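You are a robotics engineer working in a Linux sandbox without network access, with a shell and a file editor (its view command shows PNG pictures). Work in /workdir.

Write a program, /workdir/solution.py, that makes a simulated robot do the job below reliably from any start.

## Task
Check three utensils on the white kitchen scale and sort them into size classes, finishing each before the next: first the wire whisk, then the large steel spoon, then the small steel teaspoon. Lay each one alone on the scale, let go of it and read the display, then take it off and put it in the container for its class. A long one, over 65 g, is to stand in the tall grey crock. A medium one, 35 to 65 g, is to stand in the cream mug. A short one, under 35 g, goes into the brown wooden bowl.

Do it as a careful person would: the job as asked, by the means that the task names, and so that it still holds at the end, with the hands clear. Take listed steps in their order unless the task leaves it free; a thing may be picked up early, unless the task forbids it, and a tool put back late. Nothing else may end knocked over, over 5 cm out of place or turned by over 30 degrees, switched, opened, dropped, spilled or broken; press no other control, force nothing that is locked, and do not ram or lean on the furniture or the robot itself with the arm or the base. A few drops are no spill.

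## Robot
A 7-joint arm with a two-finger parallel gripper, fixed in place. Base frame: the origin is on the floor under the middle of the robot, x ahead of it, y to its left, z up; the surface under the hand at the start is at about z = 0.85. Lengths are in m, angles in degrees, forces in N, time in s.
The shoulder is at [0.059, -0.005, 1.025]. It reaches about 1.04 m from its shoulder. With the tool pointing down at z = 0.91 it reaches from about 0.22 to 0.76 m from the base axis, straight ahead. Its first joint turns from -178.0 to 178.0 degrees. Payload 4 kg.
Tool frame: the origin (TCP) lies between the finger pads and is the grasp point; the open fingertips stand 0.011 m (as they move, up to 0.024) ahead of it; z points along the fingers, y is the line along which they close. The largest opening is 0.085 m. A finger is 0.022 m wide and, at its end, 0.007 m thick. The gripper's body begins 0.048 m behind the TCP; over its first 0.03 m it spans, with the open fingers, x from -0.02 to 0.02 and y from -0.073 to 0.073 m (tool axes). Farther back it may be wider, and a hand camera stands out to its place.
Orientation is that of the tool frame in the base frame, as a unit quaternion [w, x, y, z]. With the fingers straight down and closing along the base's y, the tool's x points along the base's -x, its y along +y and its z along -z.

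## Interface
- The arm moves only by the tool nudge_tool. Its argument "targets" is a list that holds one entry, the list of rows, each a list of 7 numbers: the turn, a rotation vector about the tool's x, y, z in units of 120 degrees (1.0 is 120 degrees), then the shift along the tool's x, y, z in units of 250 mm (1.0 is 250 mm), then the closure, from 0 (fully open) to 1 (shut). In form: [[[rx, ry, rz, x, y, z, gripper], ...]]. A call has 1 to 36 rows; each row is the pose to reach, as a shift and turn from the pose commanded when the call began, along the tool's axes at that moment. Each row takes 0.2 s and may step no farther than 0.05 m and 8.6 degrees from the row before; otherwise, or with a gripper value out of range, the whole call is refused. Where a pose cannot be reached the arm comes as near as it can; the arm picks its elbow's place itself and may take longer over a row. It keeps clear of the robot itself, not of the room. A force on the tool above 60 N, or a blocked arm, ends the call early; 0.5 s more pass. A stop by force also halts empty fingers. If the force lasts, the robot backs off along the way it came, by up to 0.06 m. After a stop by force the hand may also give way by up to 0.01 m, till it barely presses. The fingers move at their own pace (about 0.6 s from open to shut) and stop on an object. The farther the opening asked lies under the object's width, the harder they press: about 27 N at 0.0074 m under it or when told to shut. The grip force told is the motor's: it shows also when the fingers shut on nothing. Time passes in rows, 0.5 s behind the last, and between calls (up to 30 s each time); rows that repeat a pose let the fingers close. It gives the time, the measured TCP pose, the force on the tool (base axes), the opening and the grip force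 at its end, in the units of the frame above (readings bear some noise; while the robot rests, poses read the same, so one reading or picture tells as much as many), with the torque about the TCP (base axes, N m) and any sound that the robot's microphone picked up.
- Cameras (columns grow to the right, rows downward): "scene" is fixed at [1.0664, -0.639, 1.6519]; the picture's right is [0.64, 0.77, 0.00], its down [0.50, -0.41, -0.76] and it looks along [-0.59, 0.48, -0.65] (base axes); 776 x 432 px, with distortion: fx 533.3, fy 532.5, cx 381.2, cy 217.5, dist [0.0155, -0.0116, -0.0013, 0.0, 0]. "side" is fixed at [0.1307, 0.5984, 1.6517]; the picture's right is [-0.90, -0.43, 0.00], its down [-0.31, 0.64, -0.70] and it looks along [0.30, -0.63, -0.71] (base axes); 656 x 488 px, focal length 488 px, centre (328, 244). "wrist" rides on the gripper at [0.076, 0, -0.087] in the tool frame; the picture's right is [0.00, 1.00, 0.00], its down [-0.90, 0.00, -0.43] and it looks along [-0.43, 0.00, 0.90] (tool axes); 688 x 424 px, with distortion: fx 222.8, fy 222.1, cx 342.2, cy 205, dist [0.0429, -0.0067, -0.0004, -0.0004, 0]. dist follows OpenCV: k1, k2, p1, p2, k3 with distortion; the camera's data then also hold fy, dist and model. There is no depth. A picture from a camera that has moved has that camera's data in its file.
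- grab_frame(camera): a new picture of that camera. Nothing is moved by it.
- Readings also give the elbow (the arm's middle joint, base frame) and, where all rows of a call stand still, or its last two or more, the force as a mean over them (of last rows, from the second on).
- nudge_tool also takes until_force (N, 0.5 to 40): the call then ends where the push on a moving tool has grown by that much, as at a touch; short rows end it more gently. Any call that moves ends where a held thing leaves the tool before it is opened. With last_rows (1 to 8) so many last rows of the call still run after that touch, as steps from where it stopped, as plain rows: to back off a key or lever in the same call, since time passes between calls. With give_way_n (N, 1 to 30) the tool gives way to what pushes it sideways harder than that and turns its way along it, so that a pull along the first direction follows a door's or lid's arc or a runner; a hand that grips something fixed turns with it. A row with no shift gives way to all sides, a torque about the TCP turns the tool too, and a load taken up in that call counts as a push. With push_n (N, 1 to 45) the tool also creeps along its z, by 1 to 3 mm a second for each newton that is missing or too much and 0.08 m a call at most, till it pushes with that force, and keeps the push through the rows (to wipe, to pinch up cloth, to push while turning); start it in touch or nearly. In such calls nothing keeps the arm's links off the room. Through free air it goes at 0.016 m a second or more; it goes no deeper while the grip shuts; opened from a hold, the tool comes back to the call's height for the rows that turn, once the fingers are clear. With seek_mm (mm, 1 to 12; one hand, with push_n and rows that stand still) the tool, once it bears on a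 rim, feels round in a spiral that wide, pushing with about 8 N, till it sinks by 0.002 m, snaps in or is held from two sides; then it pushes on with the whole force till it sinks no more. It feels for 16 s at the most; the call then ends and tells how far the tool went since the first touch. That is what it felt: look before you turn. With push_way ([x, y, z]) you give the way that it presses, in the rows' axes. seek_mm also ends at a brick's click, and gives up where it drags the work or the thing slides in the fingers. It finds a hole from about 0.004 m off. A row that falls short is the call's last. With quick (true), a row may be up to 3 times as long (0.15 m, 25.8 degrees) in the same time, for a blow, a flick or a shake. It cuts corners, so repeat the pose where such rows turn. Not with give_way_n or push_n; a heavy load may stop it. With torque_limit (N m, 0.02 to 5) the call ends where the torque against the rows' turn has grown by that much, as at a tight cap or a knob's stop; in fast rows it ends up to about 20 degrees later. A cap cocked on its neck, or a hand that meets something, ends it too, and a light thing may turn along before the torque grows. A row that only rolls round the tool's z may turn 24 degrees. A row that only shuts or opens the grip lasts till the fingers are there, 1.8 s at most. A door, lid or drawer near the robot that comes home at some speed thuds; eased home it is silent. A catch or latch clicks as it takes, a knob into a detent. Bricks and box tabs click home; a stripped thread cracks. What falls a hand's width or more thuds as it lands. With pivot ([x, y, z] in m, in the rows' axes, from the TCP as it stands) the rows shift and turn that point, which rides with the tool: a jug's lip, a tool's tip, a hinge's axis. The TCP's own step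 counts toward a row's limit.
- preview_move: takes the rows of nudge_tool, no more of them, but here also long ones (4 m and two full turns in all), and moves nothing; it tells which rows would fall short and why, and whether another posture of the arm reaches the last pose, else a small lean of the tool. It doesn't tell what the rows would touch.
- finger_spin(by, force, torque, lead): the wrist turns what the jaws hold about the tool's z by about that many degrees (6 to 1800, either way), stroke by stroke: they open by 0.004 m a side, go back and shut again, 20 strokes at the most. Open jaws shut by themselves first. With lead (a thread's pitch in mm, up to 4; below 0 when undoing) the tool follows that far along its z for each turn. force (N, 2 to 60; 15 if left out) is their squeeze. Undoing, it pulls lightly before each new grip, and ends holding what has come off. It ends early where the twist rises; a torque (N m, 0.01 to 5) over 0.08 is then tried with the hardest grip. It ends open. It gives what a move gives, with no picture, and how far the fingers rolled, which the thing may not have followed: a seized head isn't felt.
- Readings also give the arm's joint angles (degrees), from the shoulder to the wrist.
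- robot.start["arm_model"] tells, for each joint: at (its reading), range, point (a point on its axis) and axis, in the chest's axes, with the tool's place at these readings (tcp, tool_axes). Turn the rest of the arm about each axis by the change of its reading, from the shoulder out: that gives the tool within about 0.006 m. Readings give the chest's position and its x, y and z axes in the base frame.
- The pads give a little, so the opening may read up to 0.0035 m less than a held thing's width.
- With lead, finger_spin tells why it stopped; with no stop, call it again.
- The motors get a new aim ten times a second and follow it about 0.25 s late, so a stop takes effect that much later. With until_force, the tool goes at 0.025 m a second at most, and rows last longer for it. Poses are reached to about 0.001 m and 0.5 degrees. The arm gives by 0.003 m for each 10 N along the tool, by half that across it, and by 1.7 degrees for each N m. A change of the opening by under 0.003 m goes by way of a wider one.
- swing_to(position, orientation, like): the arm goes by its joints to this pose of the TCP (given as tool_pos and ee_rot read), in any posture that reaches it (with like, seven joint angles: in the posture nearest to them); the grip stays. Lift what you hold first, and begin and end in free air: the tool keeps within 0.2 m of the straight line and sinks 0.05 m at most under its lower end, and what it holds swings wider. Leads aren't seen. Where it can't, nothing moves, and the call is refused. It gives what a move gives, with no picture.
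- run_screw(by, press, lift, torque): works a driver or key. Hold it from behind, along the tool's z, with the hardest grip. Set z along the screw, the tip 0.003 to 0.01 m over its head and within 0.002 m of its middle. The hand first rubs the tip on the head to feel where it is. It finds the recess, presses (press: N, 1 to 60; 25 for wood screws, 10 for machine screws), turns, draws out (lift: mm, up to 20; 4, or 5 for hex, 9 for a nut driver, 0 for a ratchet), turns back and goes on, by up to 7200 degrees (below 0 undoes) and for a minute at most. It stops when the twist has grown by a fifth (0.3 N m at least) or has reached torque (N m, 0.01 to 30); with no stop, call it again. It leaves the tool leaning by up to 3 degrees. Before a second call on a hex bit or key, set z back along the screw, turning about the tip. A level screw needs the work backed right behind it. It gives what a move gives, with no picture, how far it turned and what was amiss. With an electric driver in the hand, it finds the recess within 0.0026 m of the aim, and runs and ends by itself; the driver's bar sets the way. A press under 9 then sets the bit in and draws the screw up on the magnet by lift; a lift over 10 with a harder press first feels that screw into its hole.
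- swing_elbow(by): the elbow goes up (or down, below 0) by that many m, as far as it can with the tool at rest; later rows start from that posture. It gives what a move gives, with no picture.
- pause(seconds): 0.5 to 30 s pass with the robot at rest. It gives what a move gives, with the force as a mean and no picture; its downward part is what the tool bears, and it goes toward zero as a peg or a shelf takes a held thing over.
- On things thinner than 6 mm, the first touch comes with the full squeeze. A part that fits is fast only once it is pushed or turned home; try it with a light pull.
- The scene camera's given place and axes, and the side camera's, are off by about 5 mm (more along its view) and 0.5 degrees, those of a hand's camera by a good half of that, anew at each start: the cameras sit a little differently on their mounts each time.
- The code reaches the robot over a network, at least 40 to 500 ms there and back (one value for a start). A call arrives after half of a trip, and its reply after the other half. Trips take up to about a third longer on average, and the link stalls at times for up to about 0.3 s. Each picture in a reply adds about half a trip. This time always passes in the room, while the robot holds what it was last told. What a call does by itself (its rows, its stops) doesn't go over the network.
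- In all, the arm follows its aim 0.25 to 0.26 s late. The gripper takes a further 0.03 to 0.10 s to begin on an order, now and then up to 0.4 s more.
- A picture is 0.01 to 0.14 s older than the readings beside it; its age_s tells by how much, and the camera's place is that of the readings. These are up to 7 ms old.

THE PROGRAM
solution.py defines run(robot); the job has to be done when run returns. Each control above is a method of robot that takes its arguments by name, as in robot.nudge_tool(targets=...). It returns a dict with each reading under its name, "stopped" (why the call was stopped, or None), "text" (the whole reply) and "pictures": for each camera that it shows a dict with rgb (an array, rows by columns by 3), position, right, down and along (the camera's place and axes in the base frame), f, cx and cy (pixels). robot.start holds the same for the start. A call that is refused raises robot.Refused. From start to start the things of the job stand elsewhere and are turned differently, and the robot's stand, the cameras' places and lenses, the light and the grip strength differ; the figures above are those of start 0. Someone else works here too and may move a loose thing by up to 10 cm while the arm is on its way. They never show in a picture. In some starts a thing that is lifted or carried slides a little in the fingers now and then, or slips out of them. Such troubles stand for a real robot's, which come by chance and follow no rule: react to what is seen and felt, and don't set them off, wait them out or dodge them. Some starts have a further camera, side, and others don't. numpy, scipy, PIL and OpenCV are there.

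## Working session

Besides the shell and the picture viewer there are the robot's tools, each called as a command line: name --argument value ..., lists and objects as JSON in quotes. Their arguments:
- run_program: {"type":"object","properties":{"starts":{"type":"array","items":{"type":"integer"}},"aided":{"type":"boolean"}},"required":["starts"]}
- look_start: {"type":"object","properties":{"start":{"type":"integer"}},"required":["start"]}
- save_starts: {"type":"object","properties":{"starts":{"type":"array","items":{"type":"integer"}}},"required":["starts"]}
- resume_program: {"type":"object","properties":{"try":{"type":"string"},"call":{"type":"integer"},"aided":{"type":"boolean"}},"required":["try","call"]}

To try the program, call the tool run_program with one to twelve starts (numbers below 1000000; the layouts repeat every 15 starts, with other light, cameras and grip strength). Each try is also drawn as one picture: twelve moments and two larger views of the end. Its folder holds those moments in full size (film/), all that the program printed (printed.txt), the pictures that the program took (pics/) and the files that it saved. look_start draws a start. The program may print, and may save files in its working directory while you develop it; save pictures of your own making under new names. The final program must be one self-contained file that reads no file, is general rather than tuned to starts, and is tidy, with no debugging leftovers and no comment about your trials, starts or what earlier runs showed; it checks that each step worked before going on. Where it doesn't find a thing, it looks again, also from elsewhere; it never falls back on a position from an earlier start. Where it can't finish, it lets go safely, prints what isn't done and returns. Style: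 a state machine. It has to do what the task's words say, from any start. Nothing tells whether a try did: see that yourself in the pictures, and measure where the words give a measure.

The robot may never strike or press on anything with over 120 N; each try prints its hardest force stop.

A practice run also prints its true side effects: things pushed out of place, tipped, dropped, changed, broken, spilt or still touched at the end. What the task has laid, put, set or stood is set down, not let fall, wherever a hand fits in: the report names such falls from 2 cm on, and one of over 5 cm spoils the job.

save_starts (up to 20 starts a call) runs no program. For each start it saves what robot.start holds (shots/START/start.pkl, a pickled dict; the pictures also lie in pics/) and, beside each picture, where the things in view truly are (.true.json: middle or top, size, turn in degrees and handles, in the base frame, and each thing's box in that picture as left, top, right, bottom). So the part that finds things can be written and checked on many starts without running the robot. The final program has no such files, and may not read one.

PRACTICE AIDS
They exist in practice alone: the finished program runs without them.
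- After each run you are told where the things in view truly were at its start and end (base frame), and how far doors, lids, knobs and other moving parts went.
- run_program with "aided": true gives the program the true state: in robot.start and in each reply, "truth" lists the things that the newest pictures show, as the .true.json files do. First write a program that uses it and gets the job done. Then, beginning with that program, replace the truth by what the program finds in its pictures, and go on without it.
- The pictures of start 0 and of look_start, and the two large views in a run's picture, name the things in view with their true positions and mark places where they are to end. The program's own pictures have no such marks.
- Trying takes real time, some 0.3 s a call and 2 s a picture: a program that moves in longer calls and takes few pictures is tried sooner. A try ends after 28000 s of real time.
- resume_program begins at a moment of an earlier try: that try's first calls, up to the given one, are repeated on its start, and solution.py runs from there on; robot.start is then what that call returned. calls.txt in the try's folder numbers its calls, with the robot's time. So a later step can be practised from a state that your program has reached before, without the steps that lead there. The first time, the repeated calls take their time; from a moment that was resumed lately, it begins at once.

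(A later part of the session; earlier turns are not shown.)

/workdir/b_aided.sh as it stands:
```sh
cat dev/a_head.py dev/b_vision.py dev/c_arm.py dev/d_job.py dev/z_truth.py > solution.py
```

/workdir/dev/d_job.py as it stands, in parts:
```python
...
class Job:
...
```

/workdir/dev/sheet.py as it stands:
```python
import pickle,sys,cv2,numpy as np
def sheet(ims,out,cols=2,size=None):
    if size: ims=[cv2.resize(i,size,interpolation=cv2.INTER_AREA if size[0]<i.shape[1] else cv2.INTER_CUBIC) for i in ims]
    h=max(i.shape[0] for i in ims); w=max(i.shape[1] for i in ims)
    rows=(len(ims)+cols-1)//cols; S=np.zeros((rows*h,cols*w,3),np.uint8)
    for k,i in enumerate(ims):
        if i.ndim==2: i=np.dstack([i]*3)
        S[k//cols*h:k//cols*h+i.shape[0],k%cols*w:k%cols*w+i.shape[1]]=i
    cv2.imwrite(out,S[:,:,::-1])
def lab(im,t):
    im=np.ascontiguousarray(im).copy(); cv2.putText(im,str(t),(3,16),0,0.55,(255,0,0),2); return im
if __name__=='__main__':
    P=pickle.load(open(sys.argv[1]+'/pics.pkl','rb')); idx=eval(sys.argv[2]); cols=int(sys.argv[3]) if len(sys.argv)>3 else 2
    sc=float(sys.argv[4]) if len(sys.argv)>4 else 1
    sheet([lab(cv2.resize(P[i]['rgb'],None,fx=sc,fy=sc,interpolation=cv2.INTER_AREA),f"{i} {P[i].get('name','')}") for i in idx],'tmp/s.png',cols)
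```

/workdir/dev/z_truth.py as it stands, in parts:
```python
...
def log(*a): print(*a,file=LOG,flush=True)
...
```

```bash
cd /workdir; cat runs/006_start0/log.txt | grep -v "scene in hand" | cut -c1-150
```

```text
== survey whisk
== pick whisk
touch 43.5 [0.2664, -0.4774, 0.8725] [0.0, 0.6, 1.5] 0.0383 0.1 [-51  40  27  86 -20  59  73] stopped in row 10: the force on the tool changed by as m
shut 45.3 [0.2663, -0.4777, 0.8741] [0.5, -0.4, 1.5] 0.0202 27.5 [-51  40  27  86 -20  59  73] 
    9 shut wrist in hand [15. -0. 10.] ang -171.0 -180.0 | [0.34, -0.49, 0.873] -11.0 1 [0.85, 0.896]
lifted 46.9 [0.2665, -0.4775, 0.9341] [-0.5, -0.2, -0.5] 0.0202 27.1 [-50  36  28  81 -17  68  71] 
    10 lifted wrist in hand [15.  0. 11.] ang -171.0 -180.0 | [0.34, -0.49, 0.932] -11.0 1 [0.909, 0.956]
== lay whisk
    12 over scale wrist in hand [16.  0. 11.] ang -171.0 -179.0 | [0.466, -0.15, 0.95] 134.0 1 [0.927, 0.974]
over scale 57.9 [0.5199, -0.2021, 0.952] [-0.5, 0.8, -1.0] 0.0202 27.0 [-31  31 -11  83   6  66 154] 
laid 61.6 [0.5204, -0.2022, 0.8926] [0.5, -0.3, -0.6] 0.0202 26.5 [-30  35  -9  88   6  58 154] stopped in row 9: the force on the tool changed by as 
== read whisk
   MOVED 13 read whisk [ 0.466 -0.15   0.95 ] [ 0.467 -0.15   0.891]
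    13 read wrist in hand [ 79.  44. 130.] ang -27.0 -47.0 | [0.467, -0.15, 0.891] 134.0 0 [0.868, 0.914]
== retake whisk
touch 82.1 [0.5231, -0.2081, 0.8923] [0.0, 0.0, 1.0] 0.0386 0.1 [-16  43  20  74 -17  77  -8] stopped in row 10: the force on the tool changed by as m
shut 83.9 [0.5235, -0.2084, 0.8936] [0.2, -0.8, 0.8] 0.0203 26.8 [-16  43  20  74 -17  77  -8] 
    16 shut wrist in hand [-18.  -0.  17.] ang 2.0 1.0 | [0.466, -0.15, 0.891] 133.0 0 [0.868, 0.913]
lifted 85.7 [0.5231, -0.2075, 0.9551] [0.1, -0.1, -0.1] 0.0203 26.5 [-16  40  21  68 -16  86  -9] 
    17 lifted wrist in hand [-19.  -0.  17.] ang 2.0 1.0 | [0.466, -0.15, 0.952] 133.0 0 [0.929, 0.974]
== stow whisk
over vessel 90.2 [0.7053, 0.1632, 1.167] [-0.4, 0.6, -1.5] 0.0203 26.7 [17 33  7 45 -5 78  2] 
    19 over vessel wrist in hand [-18.  -0.  17.] ang 2.0 1.0 | [0.644, 0.147, 1.116] -167.0 37 [1.023, 1.209]
stow plan 0.0 0.0 0.174
above 94.4 [0.8685, 0.2057, 1.2346] [0.2, 0.1, -0.9] 0.0203 26.9 [16 38  6 44 -6 40  3] 
    21 above wrist in hand [-19.  -1.  16.] ang 3.0 1.0 | [0.844, 0.198, 1.157] -167.0 70 [1.032, 1.282]
depth [-0.0006 -0.0005  0.    ]
in 105.6 [0.8487, 0.2006, 1.0539] [0.2, -0.1, 0.1] 0.0203 26.9 [15 39  1 76 -6  7  6] stopped in row 12: the force on the tool changed by as much as w
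    23 in wrist in hand [-18.  -0.  16.] ang 4.0 1.0 | [0.825, 0.194, 0.976] -167.0 70 [0.851, 1.101]
out 108.8 [0.7913, 0.1857, 1.0909] [-0.2, -0.3, -0.4] 0.0354 0.0 [15 30  1 86 -6  6  6] 
   MOVED 25 out whisk [0.825 0.194 0.976] [0.815 0.194 0.97 ]
    25 out wrist in hand [-28.  -4.  89.] ang -4.0 1.0 | [0.815, 0.194, 0.97] -163.0 64 [0.847, 1.093]
    27 after wrist in hand [ 55.  -4. 246.] ang 30.0 1.0 | [0.815, 0.194, 0.97] -163.0 64 [0.847, 1.093]
== pick tablespoon
touch 126.3 [0.2965, 0.0965, 0.8729] [-1.0, -0.7, 0.7] 0.0386 0.0 [ 30  10   9 135  -2  35 -87] stopped in row 10: the force on the tool changed by as
shut 128.3 [0.2968, 0.0965, 0.8743] [0.3, 0.9, 0.8] 0.0142 26.6 [ 30  10   9 135  -2  35 -87] 
    30 shut wrist in hand [10. -0. 15.] ang -180.0 179.0 | [0.312, 0.059, 0.859] -68.0 0 [0.85, 0.869]
lifted 129.9 [0.2955, 0.0969, 0.9351] [0.6, 0.4, -0.7] 0.0142 26.8 [ 30   1   9 129   0  50 -90] 
    31 lifted wrist in hand [11. -0. 15.] ang -180.0 179.0 | [0.311, 0.059, 0.92] -68.0 0 [0.91, 0.929]
== lay tablespoon
    33 over scale wrist in hand [10. -0. 15.] ang -180.0 179.0 | [0.467, -0.148, 0.937] 135.0 0 [0.927, 0.947]
over scale 144.7 [0.4955, -0.1769, 0.9518] [0.9, 0.0, 0.4] 0.0142 26.7 [-23  27  -2  90   2  64 156] 
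laid 148.4 [0.4948, -0.1775, 0.8923] [-0.2, -0.1, 0.8] 0.0142 27.0 [-24  31  -2  95   2  54 156] stopped in row 9: the force on the tool changed by as
== read tablespoon
   MOVED 34 read tablespoon [ 0.467 -0.148  0.937] [ 0.466 -0.149  0.877]
    34 read wrist in hand [ 57.  21. 129.] ang -15.0 -44.0 | [0.466, -0.149, 0.877] 135.0 0 [0.868, 0.887]
== retake tablespoon
touch 169.2 [0.4943, -0.177, 0.8905] [0.4, 0.7, 0.5] 0.0384 0.0 [ -6  32  24  96 -15  55  -9] stopped in row 10: the force on the tool changed by as m
shut 171.2 [0.4947, -0.1771, 0.8925] [-0.1, -1.3, 1.8] 0.0143 26.8 [ -7  32  24  96 -15  56  -9] 
    37 shut wrist in hand [-10.  -0.  16.] ang 0.0 1.0 | [0.466, -0.149, 0.877] 135.0 0 [0.868, 0.887]
lifted 173.0 [0.4951, -0.1765, 0.9528] [0.3, 0.2, -0.1] 0.0143 26.5 [ -6  27  25  90 -12  65 -12] 
    38 lifted wrist in hand [-10.   0.  16.] ang -0.0 -1.0 | [0.467, -0.148, 0.937] 135.0 0 [0.927, 0.947]
== stow tablespoon
over vessel 175.8 [0.6889, -0.1626, 1.1017] [-0.6, 0.0, -0.5] 0.0143 26.4 [ -6  29  17  63 -11  64   7] 
    40 over vessel wrist in hand [-10.   0.  15.] ang 1.0 -0.0 | [0.66, -0.155, 1.071] 165.0 25 [1.02, 1.122]
stow plan 0.0 0.0 0.192
above 181.7 [0.8278, -0.1976, 1.1092] [0.2, 0.0, -0.2] 0.0143 26.7 [-19  34  -6  86 -15  -9  18] 
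    42 above wrist in hand [-10.  -0.  15.] ang 1.0 -1.0 | [0.828, -0.197, 1.066] 165.0 69 [0.97, 1.161]
depth [-0.001   0.0006 -0.0029]
in 189.2 [0.8135, -0.1937, 0.9901] [0.3, 0.0, -0.6] 0.0143 26.4 [-24  43 -14  96 -10 -28  17] stopped in row 33: the force on the tool changed by as m
    44 in wrist in hand [-9. -0. 15.] ang -1.0 -0.0 | [0.813, -0.193, 0.948] 165.0 68 [0.852, 1.043]
out 192.2 [0.7509, -0.1777, 1.0159] [-0.2, 0.1, -0.4] 0.035 0.1 [-25  35 -15 108  -9 -31  15] 
   MOVED 46 out tablespoon [ 0.813 -0.193  0.948] [ 0.816 -0.197  0.934]
    46 out wrist in hand [-23.   2. 101.] ang -15.0 1.0 | [0.816, -0.197, 0.934] 165.0 53 [0.849, 1.019]
    48 after wrist in hand [ 53.   2. 241.] ang 29.0 1.0 | [0.816, -0.197, 0.934] 165.0 53 [0.849, 1.019]
== pick teaspoon
touch 211.5 [0.3659, 0.2694, 0.8727] [-0.6, 0.4, 0.4] 0.0387 0.1 [ 31  27 -14 108   9  46   8] stopped in row 10: the force on the tool changed by as 
shut 213.5 [0.3665, 0.2699, 0.8743] [-0.1, 0.0, 2.0] 0.0083 27.0 [ 31  27 -14 108   8  46   8] 
    51 shut wrist in hand [-12.   0.  17.] ang -0.0 -1.0 | [0.349, 0.244, 0.857] -124.0 4 [0.849, 0.865]
lifted 215.1 [0.3663, 0.2691, 0.9339] [0.0, -0.1, -0.5] 0.0083 27.0 [ 30  21 -15 103   6  56   9] 
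    52 lifted wrist in hand [-12.  -1.  18.] ang -3.0 3.0 | [0.349, 0.243, 0.917] -124.0 4 [0.909, 0.925]
== lay teaspoon
    54 over scale wrist in hand [-12.  -1.  17.] ang -0.0 2.0 | [0.468, -0.148, 0.936] 134.0 4 [0.928, 0.944]
over scale 222.0 [0.4901, -0.1704, 0.9535] [-0.7, 0.5, -0.7] 0.0083 26.3 [-10  26  17  92  -8  64 -16] 
laid 225.8 [0.4901, -0.1707, 0.8924] [-0.5, -0.6, -0.2] 0.0083 27.3 [-12  30  15  97 -10  54 -14] stopped in row 9: the force on the tool changed by a
== read teaspoon
   MOVED 55 read teaspoon [ 0.468 -0.148  0.936] [ 0.468 -0.148  0.875]
    55 read wrist in hand [ 51.  14. 128.] ang -15.0 -46.0 | [0.468, -0.148, 0.875] 134.0 5 [0.867, 0.883]
== retake teaspoon
touch 242.7 [0.4885, -0.1702, 0.8907] [0.3, 0.9, 0.5] 0.0387 0.0 [-13  30  13  97  -8  54 -17] stopped in row 10: the force on the tool changed by as 
shut 244.7 [0.4885, -0.1703, 0.8925] [0.2, -0.4, 2.2] 0.0084 26.9 [-13  30  13  97  -8  54 -17] 
    58 shut wrist in hand [-11.  -0.  18.] ang 0.0 -1.0 | [0.468, -0.148, 0.875] 134.0 5 [0.867, 0.883]
lifted 246.3 [0.489, -0.1695, 0.9526] [-0.3, -0.9, -0.8] 0.0084 27.0 [-12  26  14  92  -7  63 -18] 
    59 lifted wrist in hand [-10.  -0.  18.] ang 0.0 1.0 | [0.468, -0.148, 0.935] 134.0 5 [0.926, 0.943]
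== stow teaspoon
over vessel 250.7 [0.4527, 0.1421, 1.0715] [0.0, -0.3, -0.1] 0.0084 27.6 [ 11  -2  -8 109   0  48   0] 
    61 over vessel wrist in hand [-10.  -0.  18.] ang -1.0 -0.0 | [0.434, 0.136, 1.043] -161.0 25 [1.006, 1.08]
stow plan 0.14 14.999999999999998 0.048
above 253.4 [0.5908, 0.2056, 0.9975] [0.2, 0.0, -0.5] 0.0084 26.5 [  9  22 -10  94  -6  39  21] 
    63 above wrist in hand [-11.  -1.  18.] ang -2.0 -1.0 | [0.574, 0.195, 0.969] -145.0 26 [0.931, 1.007]
depth [ 0.0001 -0.001   0.0067]
in 258.9 [0.59, 0.2036, 0.9225] [0.3, -0.2, 1.0] 0.0084 26.7 [  9  28 -11 101  -6  26  21] stopped in row 22: the force on the tool changed by as much
    65 in wrist in hand [-10.  -1.  17.] ang -2.0 -1.0 | [0.573, 0.193, 0.895] -146.0 25 [0.858, 0.931]
   MOVED 65 in wooden bowl [0.549 0.177 0.882] [0.552 0.179 0.885]
out 261.9 [0.5645, 0.1865, 0.9858] [0.0, 0.4, -0.4] 0.0352 0.1 [  6  20 -12 101  -7  35  22] 
    67 out wrist in hand [-13.   3.  86.] ang 5.0 -6.0 | [0.573, 0.191, 0.893] -152.0 31 [0.851, 0.936]
    69 after wrist in hand [ 40.  -6. 260.] ang 6.0 7.0 | [0.573, 0.191, 0.893] -152.0 31 [0.851, 0.936]
```

```bash
cd /workdir; cat > dev/show.py <<'E'
import pickle,sys,cv2,glob
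sys.path.insert(0,'dev')
from sheet import *
d=glob.glob('runs/'+sys.argv[1]+'*')[0]
M=pickle.load(open(d+'/meta.pkl','rb')); idx=eval(sys.argv[2]); cols=int(sys.argv[3]); w=int(sys.argv[4])
sheet([lab(cv2.resize(cv2.imread(f'{d}/v{i:03d}.png')[:,:,::-1],(w,int(w*0.6)),interpolation=cv2.INTER_AREA),f"{i} {M[i]['tag']}") for i in idx],'tmp/s.png',cols)
E
python3 dev/show.py 006 "[7,13,17,19,21,25,34,42,46,48,55,69]" 3 500
```

```text
(no output)
```

View /workdir/tmp/s.png

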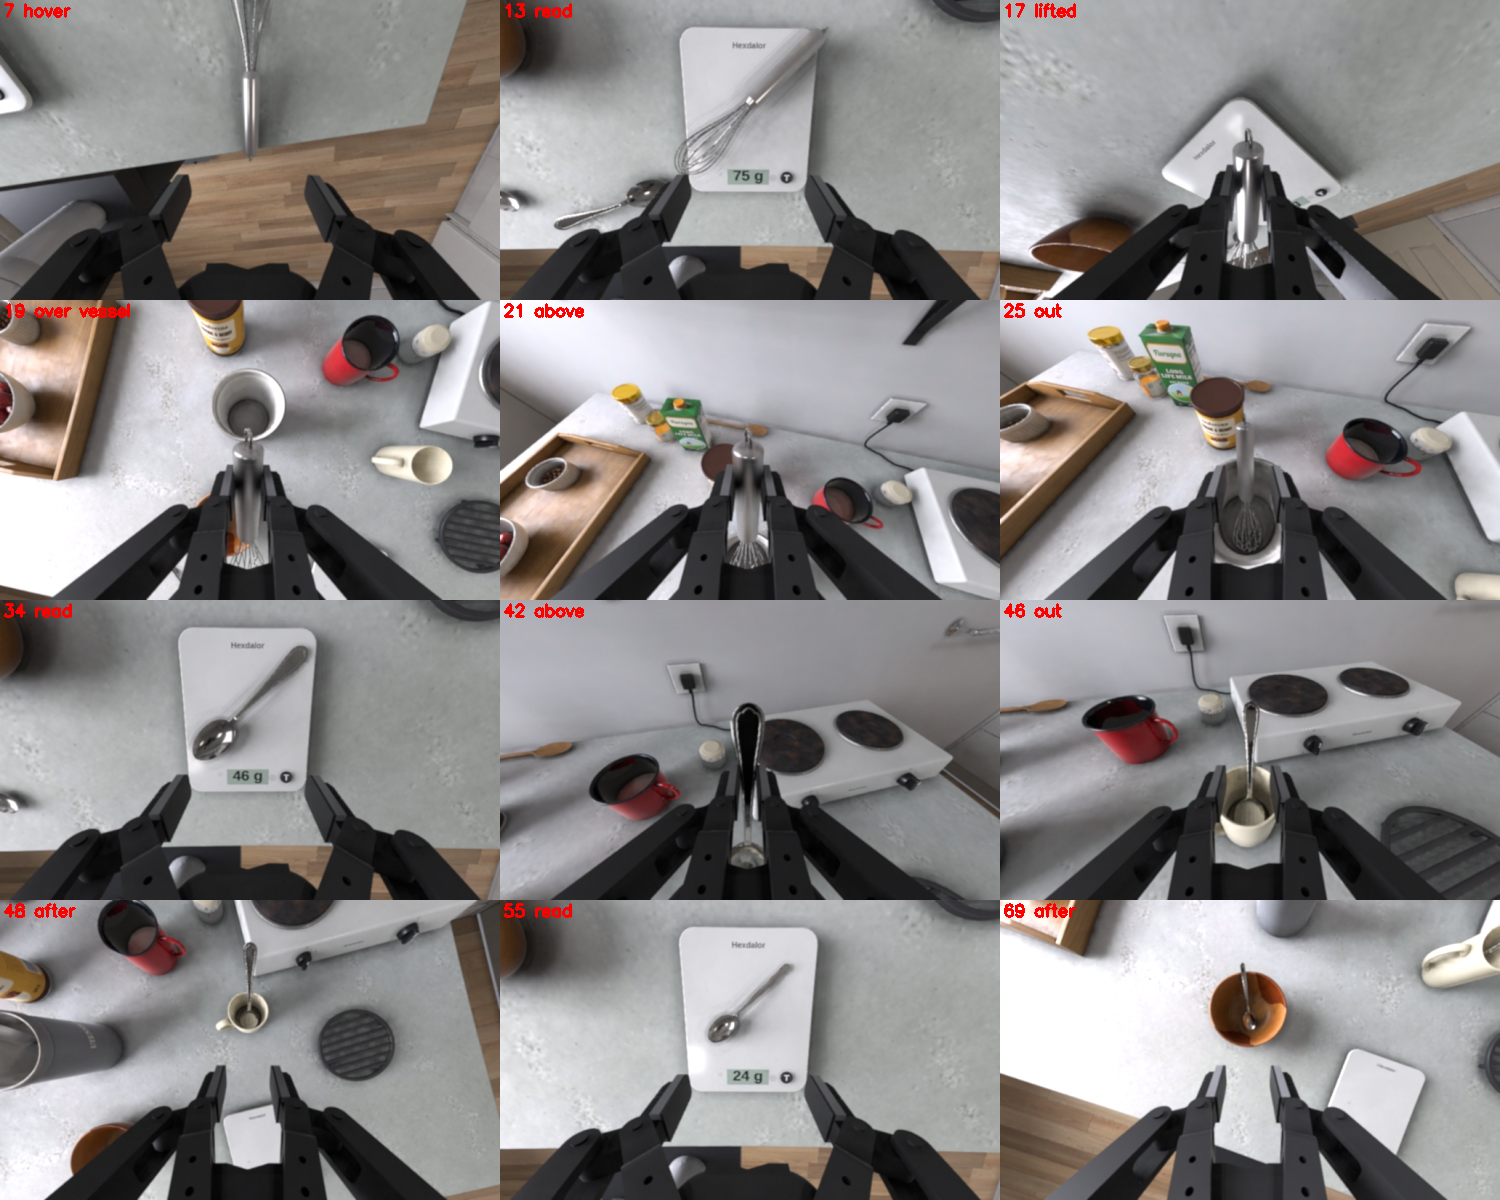

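```bash
cd /workdir; cat >> dev/z_truth.py <<'E'
def run(robot):
    try: Job(robot).run()
    except Exception:
        import traceback; log(traceback.format_exc()); print('FAILED')
E
sh b_aided.sh
```

```text
(no output)
```

run_program --starts '[1,2,3,4,5,6,7,8,9,10]' --aided true

```text
start 1: the program ran to its end; ended at 256 s after 166 calls; force stops 0; side effects: none; picture: runs/007_start1/film.png
truly, at the start (base frame, m): whisk middle [0.583, -0.024, 0.873], turned 90.0 degrees; kitchen scale pan top [0.445, 0.217, 0.868], turned -45.0 degrees; utensil crock middle [0.441, 0.654, 0.93], turned 52.0 degrees; tablespoon middle [0.235, 0.306, 0.859], turned 32.0 degrees; mug middle [0.692, 0.335, 0.897], turned 123.0 degrees; teaspoon middle [0.133, 0.424, 0.857], turned 26.0 degrees; wooden bowl middle [0.242, 0.564, 0.882], turned 47.0 degrees; kitchen scale middle [0.432, 0.205, 0.859], turned -45.0 degrees; kitchen scale tare button middle [0.41, 0.105, 0.869], slid to -0.0 (shut 0.0, open 0.002)
truly, at the end (base frame, m): whisk middle [0.452, 0.664, 0.97], turned -127.0 degrees; kitchen scale pan top [0.445, 0.217, 0.868], turned -45.0 degrees; utensil crock middle [0.441, 0.654, 0.93], turned 52.0 degrees; tablespoon middle [0.729, 0.334, 0.934], turned -154.0 degrees; mug middle [0.692, 0.335, 0.897], turned 123.0 degrees; teaspoon middle [0.255, 0.587, 0.892], turned -90.0 degrees; wooden bowl middle [0.241, 0.567, 0.882], turned 41.0 degrees; kitchen scale middle [0.432, 0.205, 0.859], turned -45.0 degrees
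truly, parts that move: kitchen scale tare button slides from 0 (shut) to 2 (open) mm: -0 at the start, -0 to -0 on the way, -0 at the end; left hot plate heat dial turns from 210 (shut) to 0 (open) degrees: 210 at the start, 210 to 210 on the way, 210 at the end; dial turns from 0 (shut) to 355 (open) degrees: 0 at the start, 0 to 0 on the way, 0 at the end; right hot plate heat dial turns from 210 (shut) to 0 (open) degrees: 210 at the start, 210 to 210 on the way, 210 at the end

start 2: the program ran to its end; ended at 29 s after 14 calls; force stops 0; side effects: none; picture: runs/007_start2/film.png
truly, at the start (base frame, m): whisk middle [0.706, 0.014, 0.873], turned 131.0 degrees; kitchen scale pan top [0.481, 0.181, 0.868], turned -45.0 degrees; utensil crock middle [0.478, 0.639, 0.93], turned 179.0 degrees; tablespoon middle [0.247, 0.119, 0.859], turned 140.0 degrees; mug middle [0.701, 0.29, 0.897], turned -45.0 degrees; teaspoon middle [0.305, 0.251, 0.857], turned -37.0 degrees; wooden bowl middle [0.229, 0.513, 0.882], turned -94.0 degrees
truly, at the end (base frame, m): whisk middle [0.706, 0.014, 0.873], turned 131.0 degrees; kitchen scale pan top [0.481, 0.181, 0.868], turned -45.0 degrees; utensil crock middle [0.478, 0.639, 0.93], turned 179.0 degrees; tablespoon middle [0.247, 0.119, 0.859], turned 140.0 degrees; mug middle [0.701, 0.29, 0.897], turned -45.0 degrees; teaspoon middle [0.305, 0.251, 0.857], turned -37.0 degrees; wooden bowl middle [0.229, 0.513, 0.882], turned -94.0 degrees; kitchen scale middle [0.469, 0.168, 0.859], turned -45.0 degrees
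truly, parts that move: kitchen scale tare button slides from 0 (shut) to 2 (open) mm: -0 at the start, -0 to -0 on the way, -0 at the end
FAILED

start 3: the program ran to its end; ended at 221 s after 128 calls; force stops 0; side effects: none; picture: runs/007_start3/film.png
truly, at the start (base frame, m): whisk middle [0.356, -0.166, 0.873], turned 84.0 degrees; kitchen scale pan top [0.34, 0.15, 0.868], turned -90.0 degrees; utensil crock middle [0.665, 0.23, 0.93], turned -180.0 degrees; tablespoon middle [0.252, 0.33, 0.859], turned 0.0 degrees; mug middle [0.545, 0.083, 0.897], turned -46.0 degrees; teaspoon middle [0.32, 0.624, 0.857], turned 135.0 degrees; wooden bowl middle [0.614, 0.511, 0.882], turned -172.0 degrees; trivet middle [0.527, -0.125, 0.859], turned -86.0 degrees; kitchen scale tare button middle [0.236, 0.095, 0.869], slid to -0.0 (shut 0.0, open 0.002); kitchen scale middle [0.322, 0.15, 0.859], turned -90.0 degrees
truly, at the end (base frame, m): whisk middle [0.677, 0.238, 0.97], turned -157.0 degrees; kitchen scale pan top [0.34, 0.15, 0.868], turned -90.0 degrees; utensil crock middle [0.665, 0.23, 0.93], turned -180.0 degrees; tablespoon middle [0.56, 0.081, 0.934], turned 145.0 degrees; mug middle [0.545, 0.083, 0.897], turned -46.0 degrees; teaspoon middle [0.34, 0.607, 0.857], turned 135.0 degrees; wooden bowl middle [0.614, 0.511, 0.882], turned -172.0 degrees; kitchen scale middle [0.322, 0.15, 0.859], turned -90.0 degrees
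truly, parts that move: kitchen scale tare button slides from 0 (shut) to 2 (open) mm: -0 at the start, -0 to -0 on the way, -0 at the end; dial turns from 0 (shut) to 355 (open) degrees: 0 at the start, 0 to 0 on the way, 0 at the end; left hot plate heat dial turns from 210 (shut) to 0 (open) degrees: 210 at the start, 210 to 210 on the way, 210 at the end
FAILED

start 4: the program ran to its end; ended at 62 s after 41 calls; force stops 0; side effects: whisk is still touched; picture: runs/007_start4/film.png
truly, at the start (base frame, m): whisk middle [0.74, -0.188, 0.873], turned 15.0 degrees; kitchen scale pan top [0.6, 0.062, 0.868], turned -45.0 degrees; utensil crock middle [0.68, 0.243, 0.93], turned 116.0 degrees; tablespoon middle [0.341, 0.088, 0.859], turned -123.0 degrees; mug middle [0.819, 0.17, 0.897], turned -45.0 degrees; teaspoon middle [0.192, 0.17, 0.857], turned 128.0 degrees; wooden bowl middle [0.565, 0.575, 0.882], turned -16.0 degrees
truly, at the end (base frame, m): whisk middle [0.787, -0.168, 0.933], turned 15.0 degrees; kitchen scale pan top [0.6, 0.062, 0.868], turned -45.0 degrees; utensil crock middle [0.68, 0.243, 0.93], turned 116.0 degrees; tablespoon middle [0.341, 0.088, 0.859], turned -123.0 degrees; mug middle [0.819, 0.17, 0.897], turned -45.0 degrees; teaspoon middle [0.192, 0.17, 0.857], turned 128.0 degrees; wooden bowl middle [0.565, 0.575, 0.882], turned -16.0 degrees; kitchen scale tare button middle [0.566, -0.051, 0.869], slid to -0.0 (shut 0.0, open 0.002); kitchen scale middle [0.588, 0.049, 0.859], turned -45.0 degrees; trivet middle [0.927, -0.001, 0.859], turned -41.0 degrees
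truly, parts that move: kitchen scale tare button slides from 0 (shut) to 2 (open) mm: -0 at the start, -0 to -0 on the way, -0 at the end
FAILED

start 5: the program ran to its end; ended at 324 s after 184 calls; force stops 0; side effects: none; picture: runs/007_start5/film.png
truly, at the start (base frame, m): whisk middle [0.298, -0.446, 0.873], turned -116.0 degrees; kitchen scale pan top [0.468, -0.193, 0.868], turned -90.0 degrees; utensil crock middle [0.695, 0.052, 0.93], turned -160.0 degrees; tablespoon middle [0.442, -0.03, 0.859], turned 7.0 degrees; mug middle [0.7, -0.271, 0.897], turned -90.0 degrees; teaspoon middle [0.354, 0.163, 0.857], turned -50.0 degrees; wooden bowl middle [0.528, 0.233, 0.882], turned -180.0 degrees
truly, at the end (base frame, m): whisk middle [0.719, 0.054, 0.976], turned -177.0 degrees; kitchen scale pan top [0.468, -0.193, 0.868], turned -90.0 degrees; utensil crock middle [0.695, 0.052, 0.93], turned -160.0 degrees; tablespoon middle [0.729, -0.263, 0.934], turned 158.0 degrees; mug middle [0.7, -0.271, 0.897], turned -90.0 degrees; teaspoon middle [0.553, 0.242, 0.893], turned -159.0 degrees; wooden bowl middle [0.531, 0.234, 0.882], turned 175.0 degrees
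truly, parts that move: kitchen scale tare button slides from 0 (shut) to 2 (open) mm: -0 at the start, -0 to -0 on the way, -0 at the end; dial turns from 0 (shut) to 355 (open) degrees: 0 at the start, 0 to 0 on the way, 0 at the end; left hot plate heat dial turns from 210 (shut) to 0 (open) degrees: 210 at the start, 210 to 210 on the way, 210 at the end

start 6: the program ran to its end; ended at 193 s after 115 calls; force stops 0; side effects: none; picture: runs/007_start6/film.png
truly, at the start (base frame, m): whisk middle [0.416, -0.115, 0.873], turned -117.0 degrees; kitchen scale pan top [0.468, 0.173, 0.868], turned -90.0 degrees; utensil crock middle [0.726, 0.263, 0.93], turned -137.0 degrees; tablespoon middle [0.397, 0.373, 0.859], turned 4.0 degrees; mug middle [0.745, 0.058, 0.897], turned -1.0 degrees; teaspoon middle [0.39, 0.669, 0.857], turned -66.0 degrees; wooden bowl middle [0.595, 0.547, 0.882], turned 14.0 degrees; kitchen scale tare button middle [0.364, 0.118, 0.869], slid to -0.0 (shut 0.0, open 0.002); kitchen scale middle [0.45, 0.173, 0.859], turned -90.0 degrees
truly, at the end (base frame, m): whisk middle [0.741, 0.264, 0.969], turned -164.0 degrees; kitchen scale pan top [0.468, 0.173, 0.868], turned -90.0 degrees; utensil crock middle [0.726, 0.263, 0.93], turned -137.0 degrees; tablespoon middle [0.757, 0.064, 0.934], turned -173.0 degrees; mug middle [0.745, 0.058, 0.897], turned -1.0 degrees; teaspoon middle [0.39, 0.669, 0.857], turned -66.0 degrees; wooden bowl middle [0.595, 0.547, 0.882], turned 14.0 degrees; trivet middle [0.655, -0.102, 0.859], turned -86.0 degrees; kitchen scale middle [0.45, 0.173, 0.859], turned -90.0 degrees; left hot plate heat dial middle [0.878, -0.04, 0.893], turned to 210.0 degrees (shut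 210.0, open 0.0); kitchen scale tare button middle [0.364, 0.118, 0.869], slid to -0.0 (shut 0.0, open 0.002)
truly, parts that move: kitchen scale tare button slides from 0 (shut) to 2 (open) mm: -0 at the start, -0 to -0 on the way, -0 at the end; left hot plate heat dial turns from 210 (shut) to 0 (open) degrees: 210 at the start, 210 to 210 on the way, 210 at the end; dial turns from 0 (shut) to 355 (open) degrees: 0 at the start, 0 to 0 on the way, 0 at the end; right hot plate heat dial turns from 210 (shut) to 0 (open) degrees: 210 at the start, 210 to 210 on the way, 210 at the end
FAILED

start 7: the program ran to its end; ended at 295 s after 180 calls; force stops 0; side effects: none; picture: runs/007_start7/film.png
truly, at the start (base frame, m): whisk middle [0.319, -0.462, 0.873], turned -52.0 degrees; kitchen scale pan top [0.418, -0.088, 0.868], turned -90.0 degrees; utensil crock middle [0.785, 0.225, 0.93], turned -81.0 degrees; tablespoon middle [0.289, 0.156, 0.859], turned -124.0 degrees; mug middle [0.622, -0.131, 0.897], turned 116.0 degrees; teaspoon middle [0.369, 0.311, 0.857], turned -169.0 degrees; wooden bowl middle [0.548, 0.137, 0.882], turned 131.0 degrees; kitchen scale tare button middle [0.314, -0.143, 0.869], slid to -0.0 (shut 0.0, open 0.002); kitchen scale middle [0.4, -0.088, 0.859], turned -90.0 degrees
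truly, at the end (base frame, m): whisk middle [0.798, 0.232, 0.97], turned -160.0 degrees; kitchen scale pan top [0.418, -0.088, 0.868], turned -90.0 degrees; utensil crock middle [0.785, 0.225, 0.93], turned -81.0 degrees; tablespoon middle [0.659, -0.156, 0.934], turned 167.0 degrees; mug middle [0.622, -0.131, 0.897], turned 116.0 degrees; teaspoon middle [0.569, 0.137, 0.892], turned -174.0 degrees; wooden bowl middle [0.55, 0.137, 0.882], turned 135.0 degrees; kitchen scale middle [0.4, -0.088, 0.859], turned -90.0 degrees; kitchen scale tare button middle [0.314, -0.143, 0.869], slid to -0.0 (shut 0.0, open 0.002)
truly, parts that move: kitchen scale tare button slides from 0 (shut) to 2 (open) mm: -0 at the start, -0 to -0 on the way, -0 at the end; left hot plate heat dial turns from 210 (shut) to 0 (open) degrees: 210 at the start, 210 to 210 on the way, 210 at the end; dial turns from 0 (shut) to 355 (open) degrees: 0 at the start, 0 to 0 on the way, 0 at the end; right hot plate heat dial turns from 210 (shut) to 0 (open) degrees: 210 at the start, 210 to 210 on the way, 210 at the end

start 8: the program ran to its end; ended at 300 s after 167 calls; force stops 0; side effects: none; picture: runs/007_start8/film.png
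truly, at the start (base frame, m): whisk middle [0.302, -0.562, 0.873], turned 89.0 degrees; kitchen scale pan top [0.427, -0.2, 0.868], turned -90.0 degrees; utensil crock middle [0.597, -0.017, 0.93], turned -115.0 degrees; tablespoon middle [0.294, -0.003, 0.859], turned 95.0 degrees; mug middle [0.752, -0.267, 0.897], turned 150.0 degrees; teaspoon middle [0.426, 0.062, 0.857], turned -161.0 degrees; wooden bowl middle [0.735, 0.235, 0.882], turned 160.0 degrees; kitchen scale tare button middle [0.323, -0.255, 0.869], slid to -0.0 (shut 0.0, open 0.002); kitchen scale middle [0.409, -0.2, 0.859], turned -90.0 degrees
truly, at the end (base frame, m): whisk middle [0.62, -0.017, 0.976], turned 177.0 degrees; kitchen scale pan top [0.427, -0.2, 0.868], turned -90.0 degrees; utensil crock middle [0.597, -0.017, 0.93], turned -115.0 degrees; tablespoon middle [0.798, -0.273, 0.934], turned -173.0 degrees; mug middle [0.752, -0.267, 0.897], turned 150.0 degrees; teaspoon middle [0.765, 0.24, 0.894], turned -166.0 degrees; wooden bowl middle [0.739, 0.236, 0.882], turned 155.0 degrees; cereal tin lid middle [0.995, 0.2, 0.989], turned -84.0 degrees; cereal tin middle [0.995, 0.2, 0.92], turned -84.0 degrees
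truly, parts that move: kitchen scale tare button slides from 0 (shut) to 2 (open) mm: -0 at the start, -0 to -0 on the way, -0 at the end; left hot plate heat dial turns from 210 (shut) to 0 (open) degrees: 210 at the start, 210 to 210 on the way, 210 at the end; dial turns from 0 (shut) to 355 (open) degrees: 0 at the start, 0 to 0 on the way, 0 at the end; right hot plate heat dial turns from 210 (shut) to 0 (open) degrees: 210 at the start, 210 to 210 on the way, 210 at the end

start 9: the program ran to its end; ended at 265 s after 164 calls; force stops 0; side effects: none; picture: runs/007_start9/film.png
truly, at the start (base frame, m): whisk middle [0.296, -0.518, 0.873], turned 38.0 degrees; kitchen scale pan top [0.418, -0.255, 0.868], turned -90.0 degrees; utensil crock middle [0.637, -0.185, 0.93], turned 167.0 degrees; tablespoon middle [0.411, -0.042, 0.859], turned -177.0 degrees; mug middle [0.65, -0.333, 0.897], turned -90.0 degrees; teaspoon middle [0.298, 0.207, 0.857], turned 15.0 degrees; wooden bowl middle [0.709, 0.062, 0.882], turned 156.0 degrees; kitchen scale tare button middle [0.314, -0.31, 0.869], slid to -0.0 (shut 0.0, open 0.002); kitchen scale middle [0.4, -0.255, 0.859], turned -90.0 degrees
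truly, at the end (base frame, m): whisk middle [0.651, -0.187, 0.97], turned 165.0 degrees; kitchen scale pan top [0.418, -0.255, 0.868], turned -90.0 degrees; utensil crock middle [0.637, -0.185, 0.93], turned 167.0 degrees; tablespoon middle [0.678, -0.304, 0.934], turned -161.0 degrees; mug middle [0.65, -0.333, 0.897], turned -90.0 degrees; teaspoon middle [0.74, 0.065, 0.894], turned -171.0 degrees; wooden bowl middle [0.714, 0.062, 0.882], turned 159.0 degrees; cereal tin lid middle [0.945, 0.05, 0.989], turned -84.0 degrees; cereal tin middle [0.945, 0.05, 0.92], turned -84.0 degrees; enamel milk pot middle [0.937, -0.133, 0.9], turned -115.0 degrees
truly, parts that move: kitchen scale tare button slides from 0 (shut) to 2 (open) mm: -0 at the start, -0 to -0 on the way, -0 at the end; left hot plate heat dial turns from 210 (shut) to 0 (open) degrees: 210 at the start, 210 to 210 on the way, 210 at the end; dial turns from 0 (shut) to 355 (open) degrees: 0 at the start, 0 to 0 on the way, 0 at the end

start 10: the program ran to its end; ended at 25 s after 14 calls; force stops 0; side effects: none; picture: runs/007_start10/film.png
truly, at the start (base frame, m): whisk middle [0.27, -0.032, 0.872], turned 15.0 degrees; kitchen scale pan top [0.418, 0.143, 0.868], turned -90.0 degrees; utensil crock middle [0.688, 0.317, 0.93], turned -154.0 degrees; tablespoon middle [0.246, 0.537, 0.859], turned -147.0 degrees; mug middle [0.763, 0.138, 0.897], turned -8.0 degrees; teaspoon middle [0.373, 0.347, 0.857], turned 63.0 degrees; wooden bowl middle [0.483, 0.549, 0.882], turned 56.0 degrees
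truly, at the end (base frame, m): whisk middle [0.27, -0.032, 0.872], turned 15.0 degrees; kitchen scale pan top [0.418, 0.143, 0.868], turned -90.0 degrees; utensil crock middle [0.688, 0.317, 0.93], turned -154.0 degrees; tablespoon middle [0.246, 0.537, 0.859], turned -147.0 degrees; mug middle [0.763, 0.138, 0.897], turned -8.0 degrees; teaspoon middle [0.373, 0.347, 0.857], turned 63.0 degrees; wooden bowl middle [0.483, 0.549, 0.882], turned 56.0 degrees; kitchen scale middle [0.4, 0.143, 0.859], turned -90.0 degrees; kitchen scale tare button middle [0.314, 0.088, 0.869], slid to -0.0 (shut 0.0, open 0.002)
truly, parts that move: kitchen scale tare button slides from 0 (shut) to 2 (open) mm: -0 at the start, -0 to -0 on the way, -0 at the end
FAILED
```

```bash
cd /workdir; for s in 2 3 4 6 10; do echo "## $s"; grep -v '^ *[\^~]*$' runs/007_start$s/log.txt | tail -4 | cut -c1-130; done; echo; grep -E "MOVED|LOST" runs/007_start*/log.txt | grep -vE "MOVED [0-9]+ (read|out)" | cut -c10-110; cat > tmp/rd.py <<'E'
import pickle,sys,cv2,glob
sys.path.insert(0,'dev')
from sheet import *
ims=[]
for d in sorted(glob.glob('runs/007*')):
    M=pickle.load(open(d+'/meta.pkl','rb'))
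    for i,m in enumerate(M):
        if m['tag']=='read': ims.append(lab(cv2.imread(f'{d}/v{i:03d}.png')[215:285,270:420,::-1],d.split('start')[1]))
sheet(ims,'tmp/s.png',7)
E
python3 tmp/rd.py
```

```text
## 2
    T = self.grasps(self.lying[u], regrasp)
  File "solution.py", line 385, in grasps
    return min(options, key=lambda o: o[:2])[2]
ValueError: min() iterable argument is empty
## 3
    self.go(moved(T, UP * 0.06))
  File "solution.py", line 358, in go
    raise Trouble("a move fell short")
<run_path>.Trouble: a move fell short
## 4
    if not self.arm.follow(self.arm.route(goal, self.spheres(), self.columns())):
  File "solution.py", line 301, in route
    raise Trouble("a place is out of reach")
<run_path>.Trouble: a place is out of reach
## 6
    T = self.grasps(self.lying[u], regrasp)
  File "solution.py", line 385, in grasps
    return min(options, key=lambda o: o[:2])[2]
ValueError: min() iterable argument is empty
## 10
    T = self.grasps(self.lying[u], regrasp)
  File "solution.py", line 385, in grasps
    return min(options, key=lambda o: o[:2])[2]
ValueError: min() iterable argument is empty

start1/log.txt:   MOVED 8 low whisk [ 0.583 -0.024  0.873] [ 0.589 -0.091  0.873]
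start1/log.txt:   MOVED 23 in lid [0.533 1.022 1.051] [0.452 1.117 0.942]
start1/log.txt:   MOVED 65 in wooden bowl [0.242 0.564 0.882] [0.242 0.568 0.885]
start4/log.txt:   MOVED 8 low whisk [ 0.74  -0.188  0.873] [ 0.785 -0.163  0.873]
start4/log.txt:LOST 45.6 [0.6654, -0.2083, 0.9356] [-0.8, -0.4, -1.4] 0.0027 17.7 [-17  51   5  46  -
start4/log.txt:   MOVED 12 lost whisk [ 0.788 -0.176  0.934] [ 0.787 -0.168  0.873]
start5/log.txt:LOST 51.9 [0.3315, -0.3787, 0.9353] [0.4, 0.5, 0.2] 0.01 2.3 [-38  28  24  93 -12  62 
start5/log.txt:   MOVED 70 above strawberry [0.704 0.499 0.912] [0.682 0.575 0.896]
start5/log.txt:   MOVED 72 in wooden bowl [0.528 0.233 0.882] [0.531 0.234 0.885]
start5/log.txt:   MOVED 72 in strawberry [0.682 0.575 0.896] [0.667 0.554 0.888]
start7/log.txt:   MOVED 50 low teaspoon [0.369 0.311 0.857] [0.443 0.26  0.857]
start7/log.txt:LOST 220.1 [0.3985, 0.3164, 0.9336] [0.0, 0.4, -0.6] 0.0 20.1 [ 30  28 -20  92  10  61
start7/log.txt:   MOVED 72 in wooden bowl [0.548 0.137 0.882] [0.551 0.137 0.885]
start8/log.txt:   MOVED 65 in wooden bowl [0.735 0.235 0.882] [0.738 0.236 0.885]
start9/log.txt:   MOVED 50 low strawberry [0.613 0.472 0.889] [0.64  0.446 0.891]
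start9/log.txt:   MOVED 65 in wooden bowl [0.709 0.062 0.882] [0.712 0.062 0.885]
start9/log.txt:   MOVED 65 in strawberry [0.64  0.446 0.891] [0.654 0.449 0.912]
```

View /workdir/tmp/s.png

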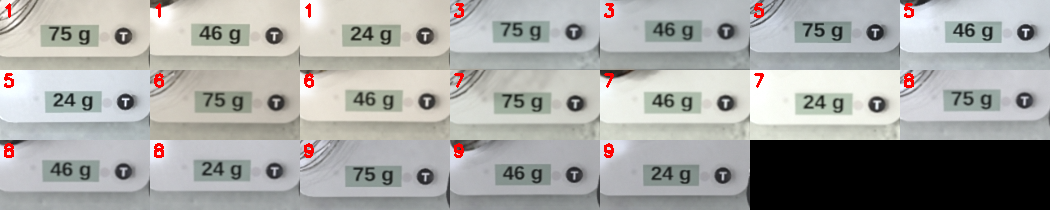

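```bash
cd /workdir; sed -n 2,14p runs/007_start5/log.txt | cut -c1-220; grep -B12 Traceback runs/007_start3/log.txt | cut -c1-200 | tail -9; tail -3 runs/007_start3/calls.txt; grep -hE "^shut|^above|stow plan|depth" runs/007_start{1,5,7,8,9}/log.txt | awk '/^shut/{printf "%s/%s ",$9,$10} /^stow/{printf "[%s %.0f %s] ",$3,$4,$5} /^depth/{print $0}' | head -15; python3 - <<'E'
import pickle,glob,numpy as np,sys
for d in sorted(glob.glob('runs/00[67]*')):
    M=pickle.load(open(d+'/meta.pkl','rb')); out=[]
    for m in M:
        if m['held'] is None or m['utensil'] not in m['truth'] or m['cam']!='wrist': continue
        t=m['truth'][m['utensil']]; Ti=np.linalg.inv(m['tool']); h=Ti[:3,:3]@t['handles'][0]+Ti[:3,3]; c=Ti[:3,:3]@t['centre']+Ti[:3,3]
        if m['tag']=='shut': h0,c0=h,c
        elif np.linalg.norm(np.r_[h-h0,c-c0])>0.004: out.append((m['utensil'],m['tag'],((h-h0)*1000).round().tolist(),((c-c0)*1000).round().tolist()))
    print(d,out)
E
```

```text
== pick whisk
touch 47.3 [0.3313, -0.3789, 0.8726] [-0.6, -0.3, 0.7] 0.0387 0.0 [-40  33  22  98 -15  52 -48] stopped in row 10: the force on the tool changed by as much as was ask
shut 49.6 [0.3318, -0.3784, 0.8742] [0.1, -0.5, 0.8] 0.0205 33.1 [-40  33  22  98 -15  52 -48] 
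    9 shut wrist in hand [16.  1. 10.] ang -172.0 -179.0 | [0.299, -0.447, 0.873] -117.0 0 [0.85, 0.896]
lifted 51.9 [0.3315, -0.3787, 0.9353] [0.4, 0.5, 0.2] 0.01 2.3 [-38  28  24  93 -12  62 -50] 
    10 lifted wrist in hand [ 8. -2. 71.] ang -172.0 179.0 | [0.302, -0.441, 0.873] -118.0 0 [0.85, 0.896]
    11 lifted scene in hand [ 8. -2. 71.] ang -172.0 179.0 | [0.302, -0.441, 0.873] -118.0 0 [0.85, 0.896]
== lost whisk
LOST 51.9 [0.3315, -0.3787, 0.9353] [0.4, 0.5, 0.2] 0.01 2.3 [-38  28  24  93 -12  62 -50] 
== pick whisk
touch 65.7 [0.3379, -0.3759, 0.8727] [0.3, 0.4, 0.5] 0.0384 0.2 [-38  33  23  98 -16  52 -50] stopped in row 10: the force on the tool changed by as much as was ask
shut 67.8 [0.3374, -0.3755, 0.8743] [0.3, -0.6, 0.9] 0.0203 32.9 [-38  33  23  98 -16  52 -50] 
    16 shut wrist in hand [14. -0. 10.] ang -172.0 -179.0 | [0.303, -0.442, 0.873] -119.0 0 [0.85, 0.896]
== pick teaspoon
touch 213.8 [0.3405, 0.6038, 0.8726] [0.2, 1.5, 0.1] 0.0384 0.4 [ 56  61 -28  43  25  80  60] 
shut 216.0 [0.3406, 0.6042, 0.8743] [-1.2, 0.2, 2.2] 0.0083 42.5 [ 56  61 -28  42  25  81  60] 
    51 shut wrist in hand [ 9.  0. 17.] ang 180.0 -178.0 | [0.32, 0.624, 0.857] 135.0 0 [0.85, 0.864]
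lifted 217.9 [0.3405, 0.6033, 0.9338] [0.1, 0.2, -0.7] 0.0083 43.0 [ 58  59 -28  35  24  89  62] 
    52 lifted wrist in hand [ 9.  0. 18.] ang -180.0 -178.0 | [0.32, 0.623, 0.916] 135.0 0 [0.909, 0.924]
    53 lifted scene in hand [ 9.  0. 18.] ang -180.0 -178.0 | [0.32, 0.623, 0.916] 135.0 0 [0.909, 0.924]
== lay teaspoon
Traceback (most recent call last):
126 218.2 s grab_frame
127 218.6 s grab_frame
128 220.9 s nudge_tool
0.0201/34.8 0.0206/34.8 [0.0 0 0.158] depth [-0.0002  0.0002  0.0027]
0.0146/34.8 0.0144/34.8 [0.0 0 0.239] depth [ 0.0001 -0.0001 -0.0018]
0.0086/35.1 0.0083/34.8 [0.36 15 0.036] depth [ 0.0003 -0.0008  0.0118]
0.0205/33.1 0.0203/32.9 0.0203/32.3 [0.0 0 0.183] depth [-0.0009  0.0006  0.0005]
0.0146/32.7 0.0143/33.4 [0.0 0 0.105] depth [-0.0002  0.0005 -0.0029]
0.0086/33.1 0.0084/32.8 [0.0 0 0.066] depth [-0.0012 -0.0017  0.0065]
0.0202/24.9 0.0208/24.3 [0.0 0 0.172] depth [0.0001 0.001  0.0029]
0.0144/24.6 0.0144/24.7 [0.06 0 0.153] depth [ 0.0012  0.0004 -0.0029]
0.0/20.4 0.0083/24.7 0.0082/24.7 [0.18 -15 0.039] depth [-0.0006  0.0001  0.0072]
0.0207/44.1 0.0208/43.9 [0.0 0 0.176] depth [-0.0006  0.0004 -0.0002]
0.0147/43.5 0.0144/44.1 [0.31 30 0.109] depth [ 0.0015  0.0006 -0.0014]
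0.0083/43.4 0.0087/44.3 [0.0 0 0.093] depth [ 0.0011 -0.0015  0.0073]
0.0206/20.9 0.0203/20.5 [0.01 0 0.092] depth [ 0.      0.0004 -0.0001]
0.0147/20.6 0.0144/21.0 [4.72 45 -0.031] depth [ 0.0001 -0.0002 -0.0027]
0.0083/20.8 0.0085/20.5 [0.0 0 0.082] depth [-0.     -0.0011  0.0071]
runs/006_start0 []
runs/007_start1 [('teaspoon', 'in', [-0.0, 0.0, 5.0], [-0.0, 3.0, 4.0])]
runs/007_start10 []
runs/007_start2 []
runs/007_start3 [('tablespoon', 'above', [5.0, 0.0, 0.0], [5.0, -1.0, 1.0]), ('tablespoon', 'in', [5.0, 0.0, 0.0], [5.0, -0.0, 1.0])]
runs/007_start4 []
runs/007_start5 [('whisk', 'lifted', [-8.0, -2.0, 61.0], [-7.0, -1.0, 61.0])]
runs/007_start6 []
runs/007_start7 [('teaspoon', 'lifted', [0.0, -0.0, 60.0], [0.0, -0.0, 60.0])]
runs/007_start8 []
runs/007_start9 []
```

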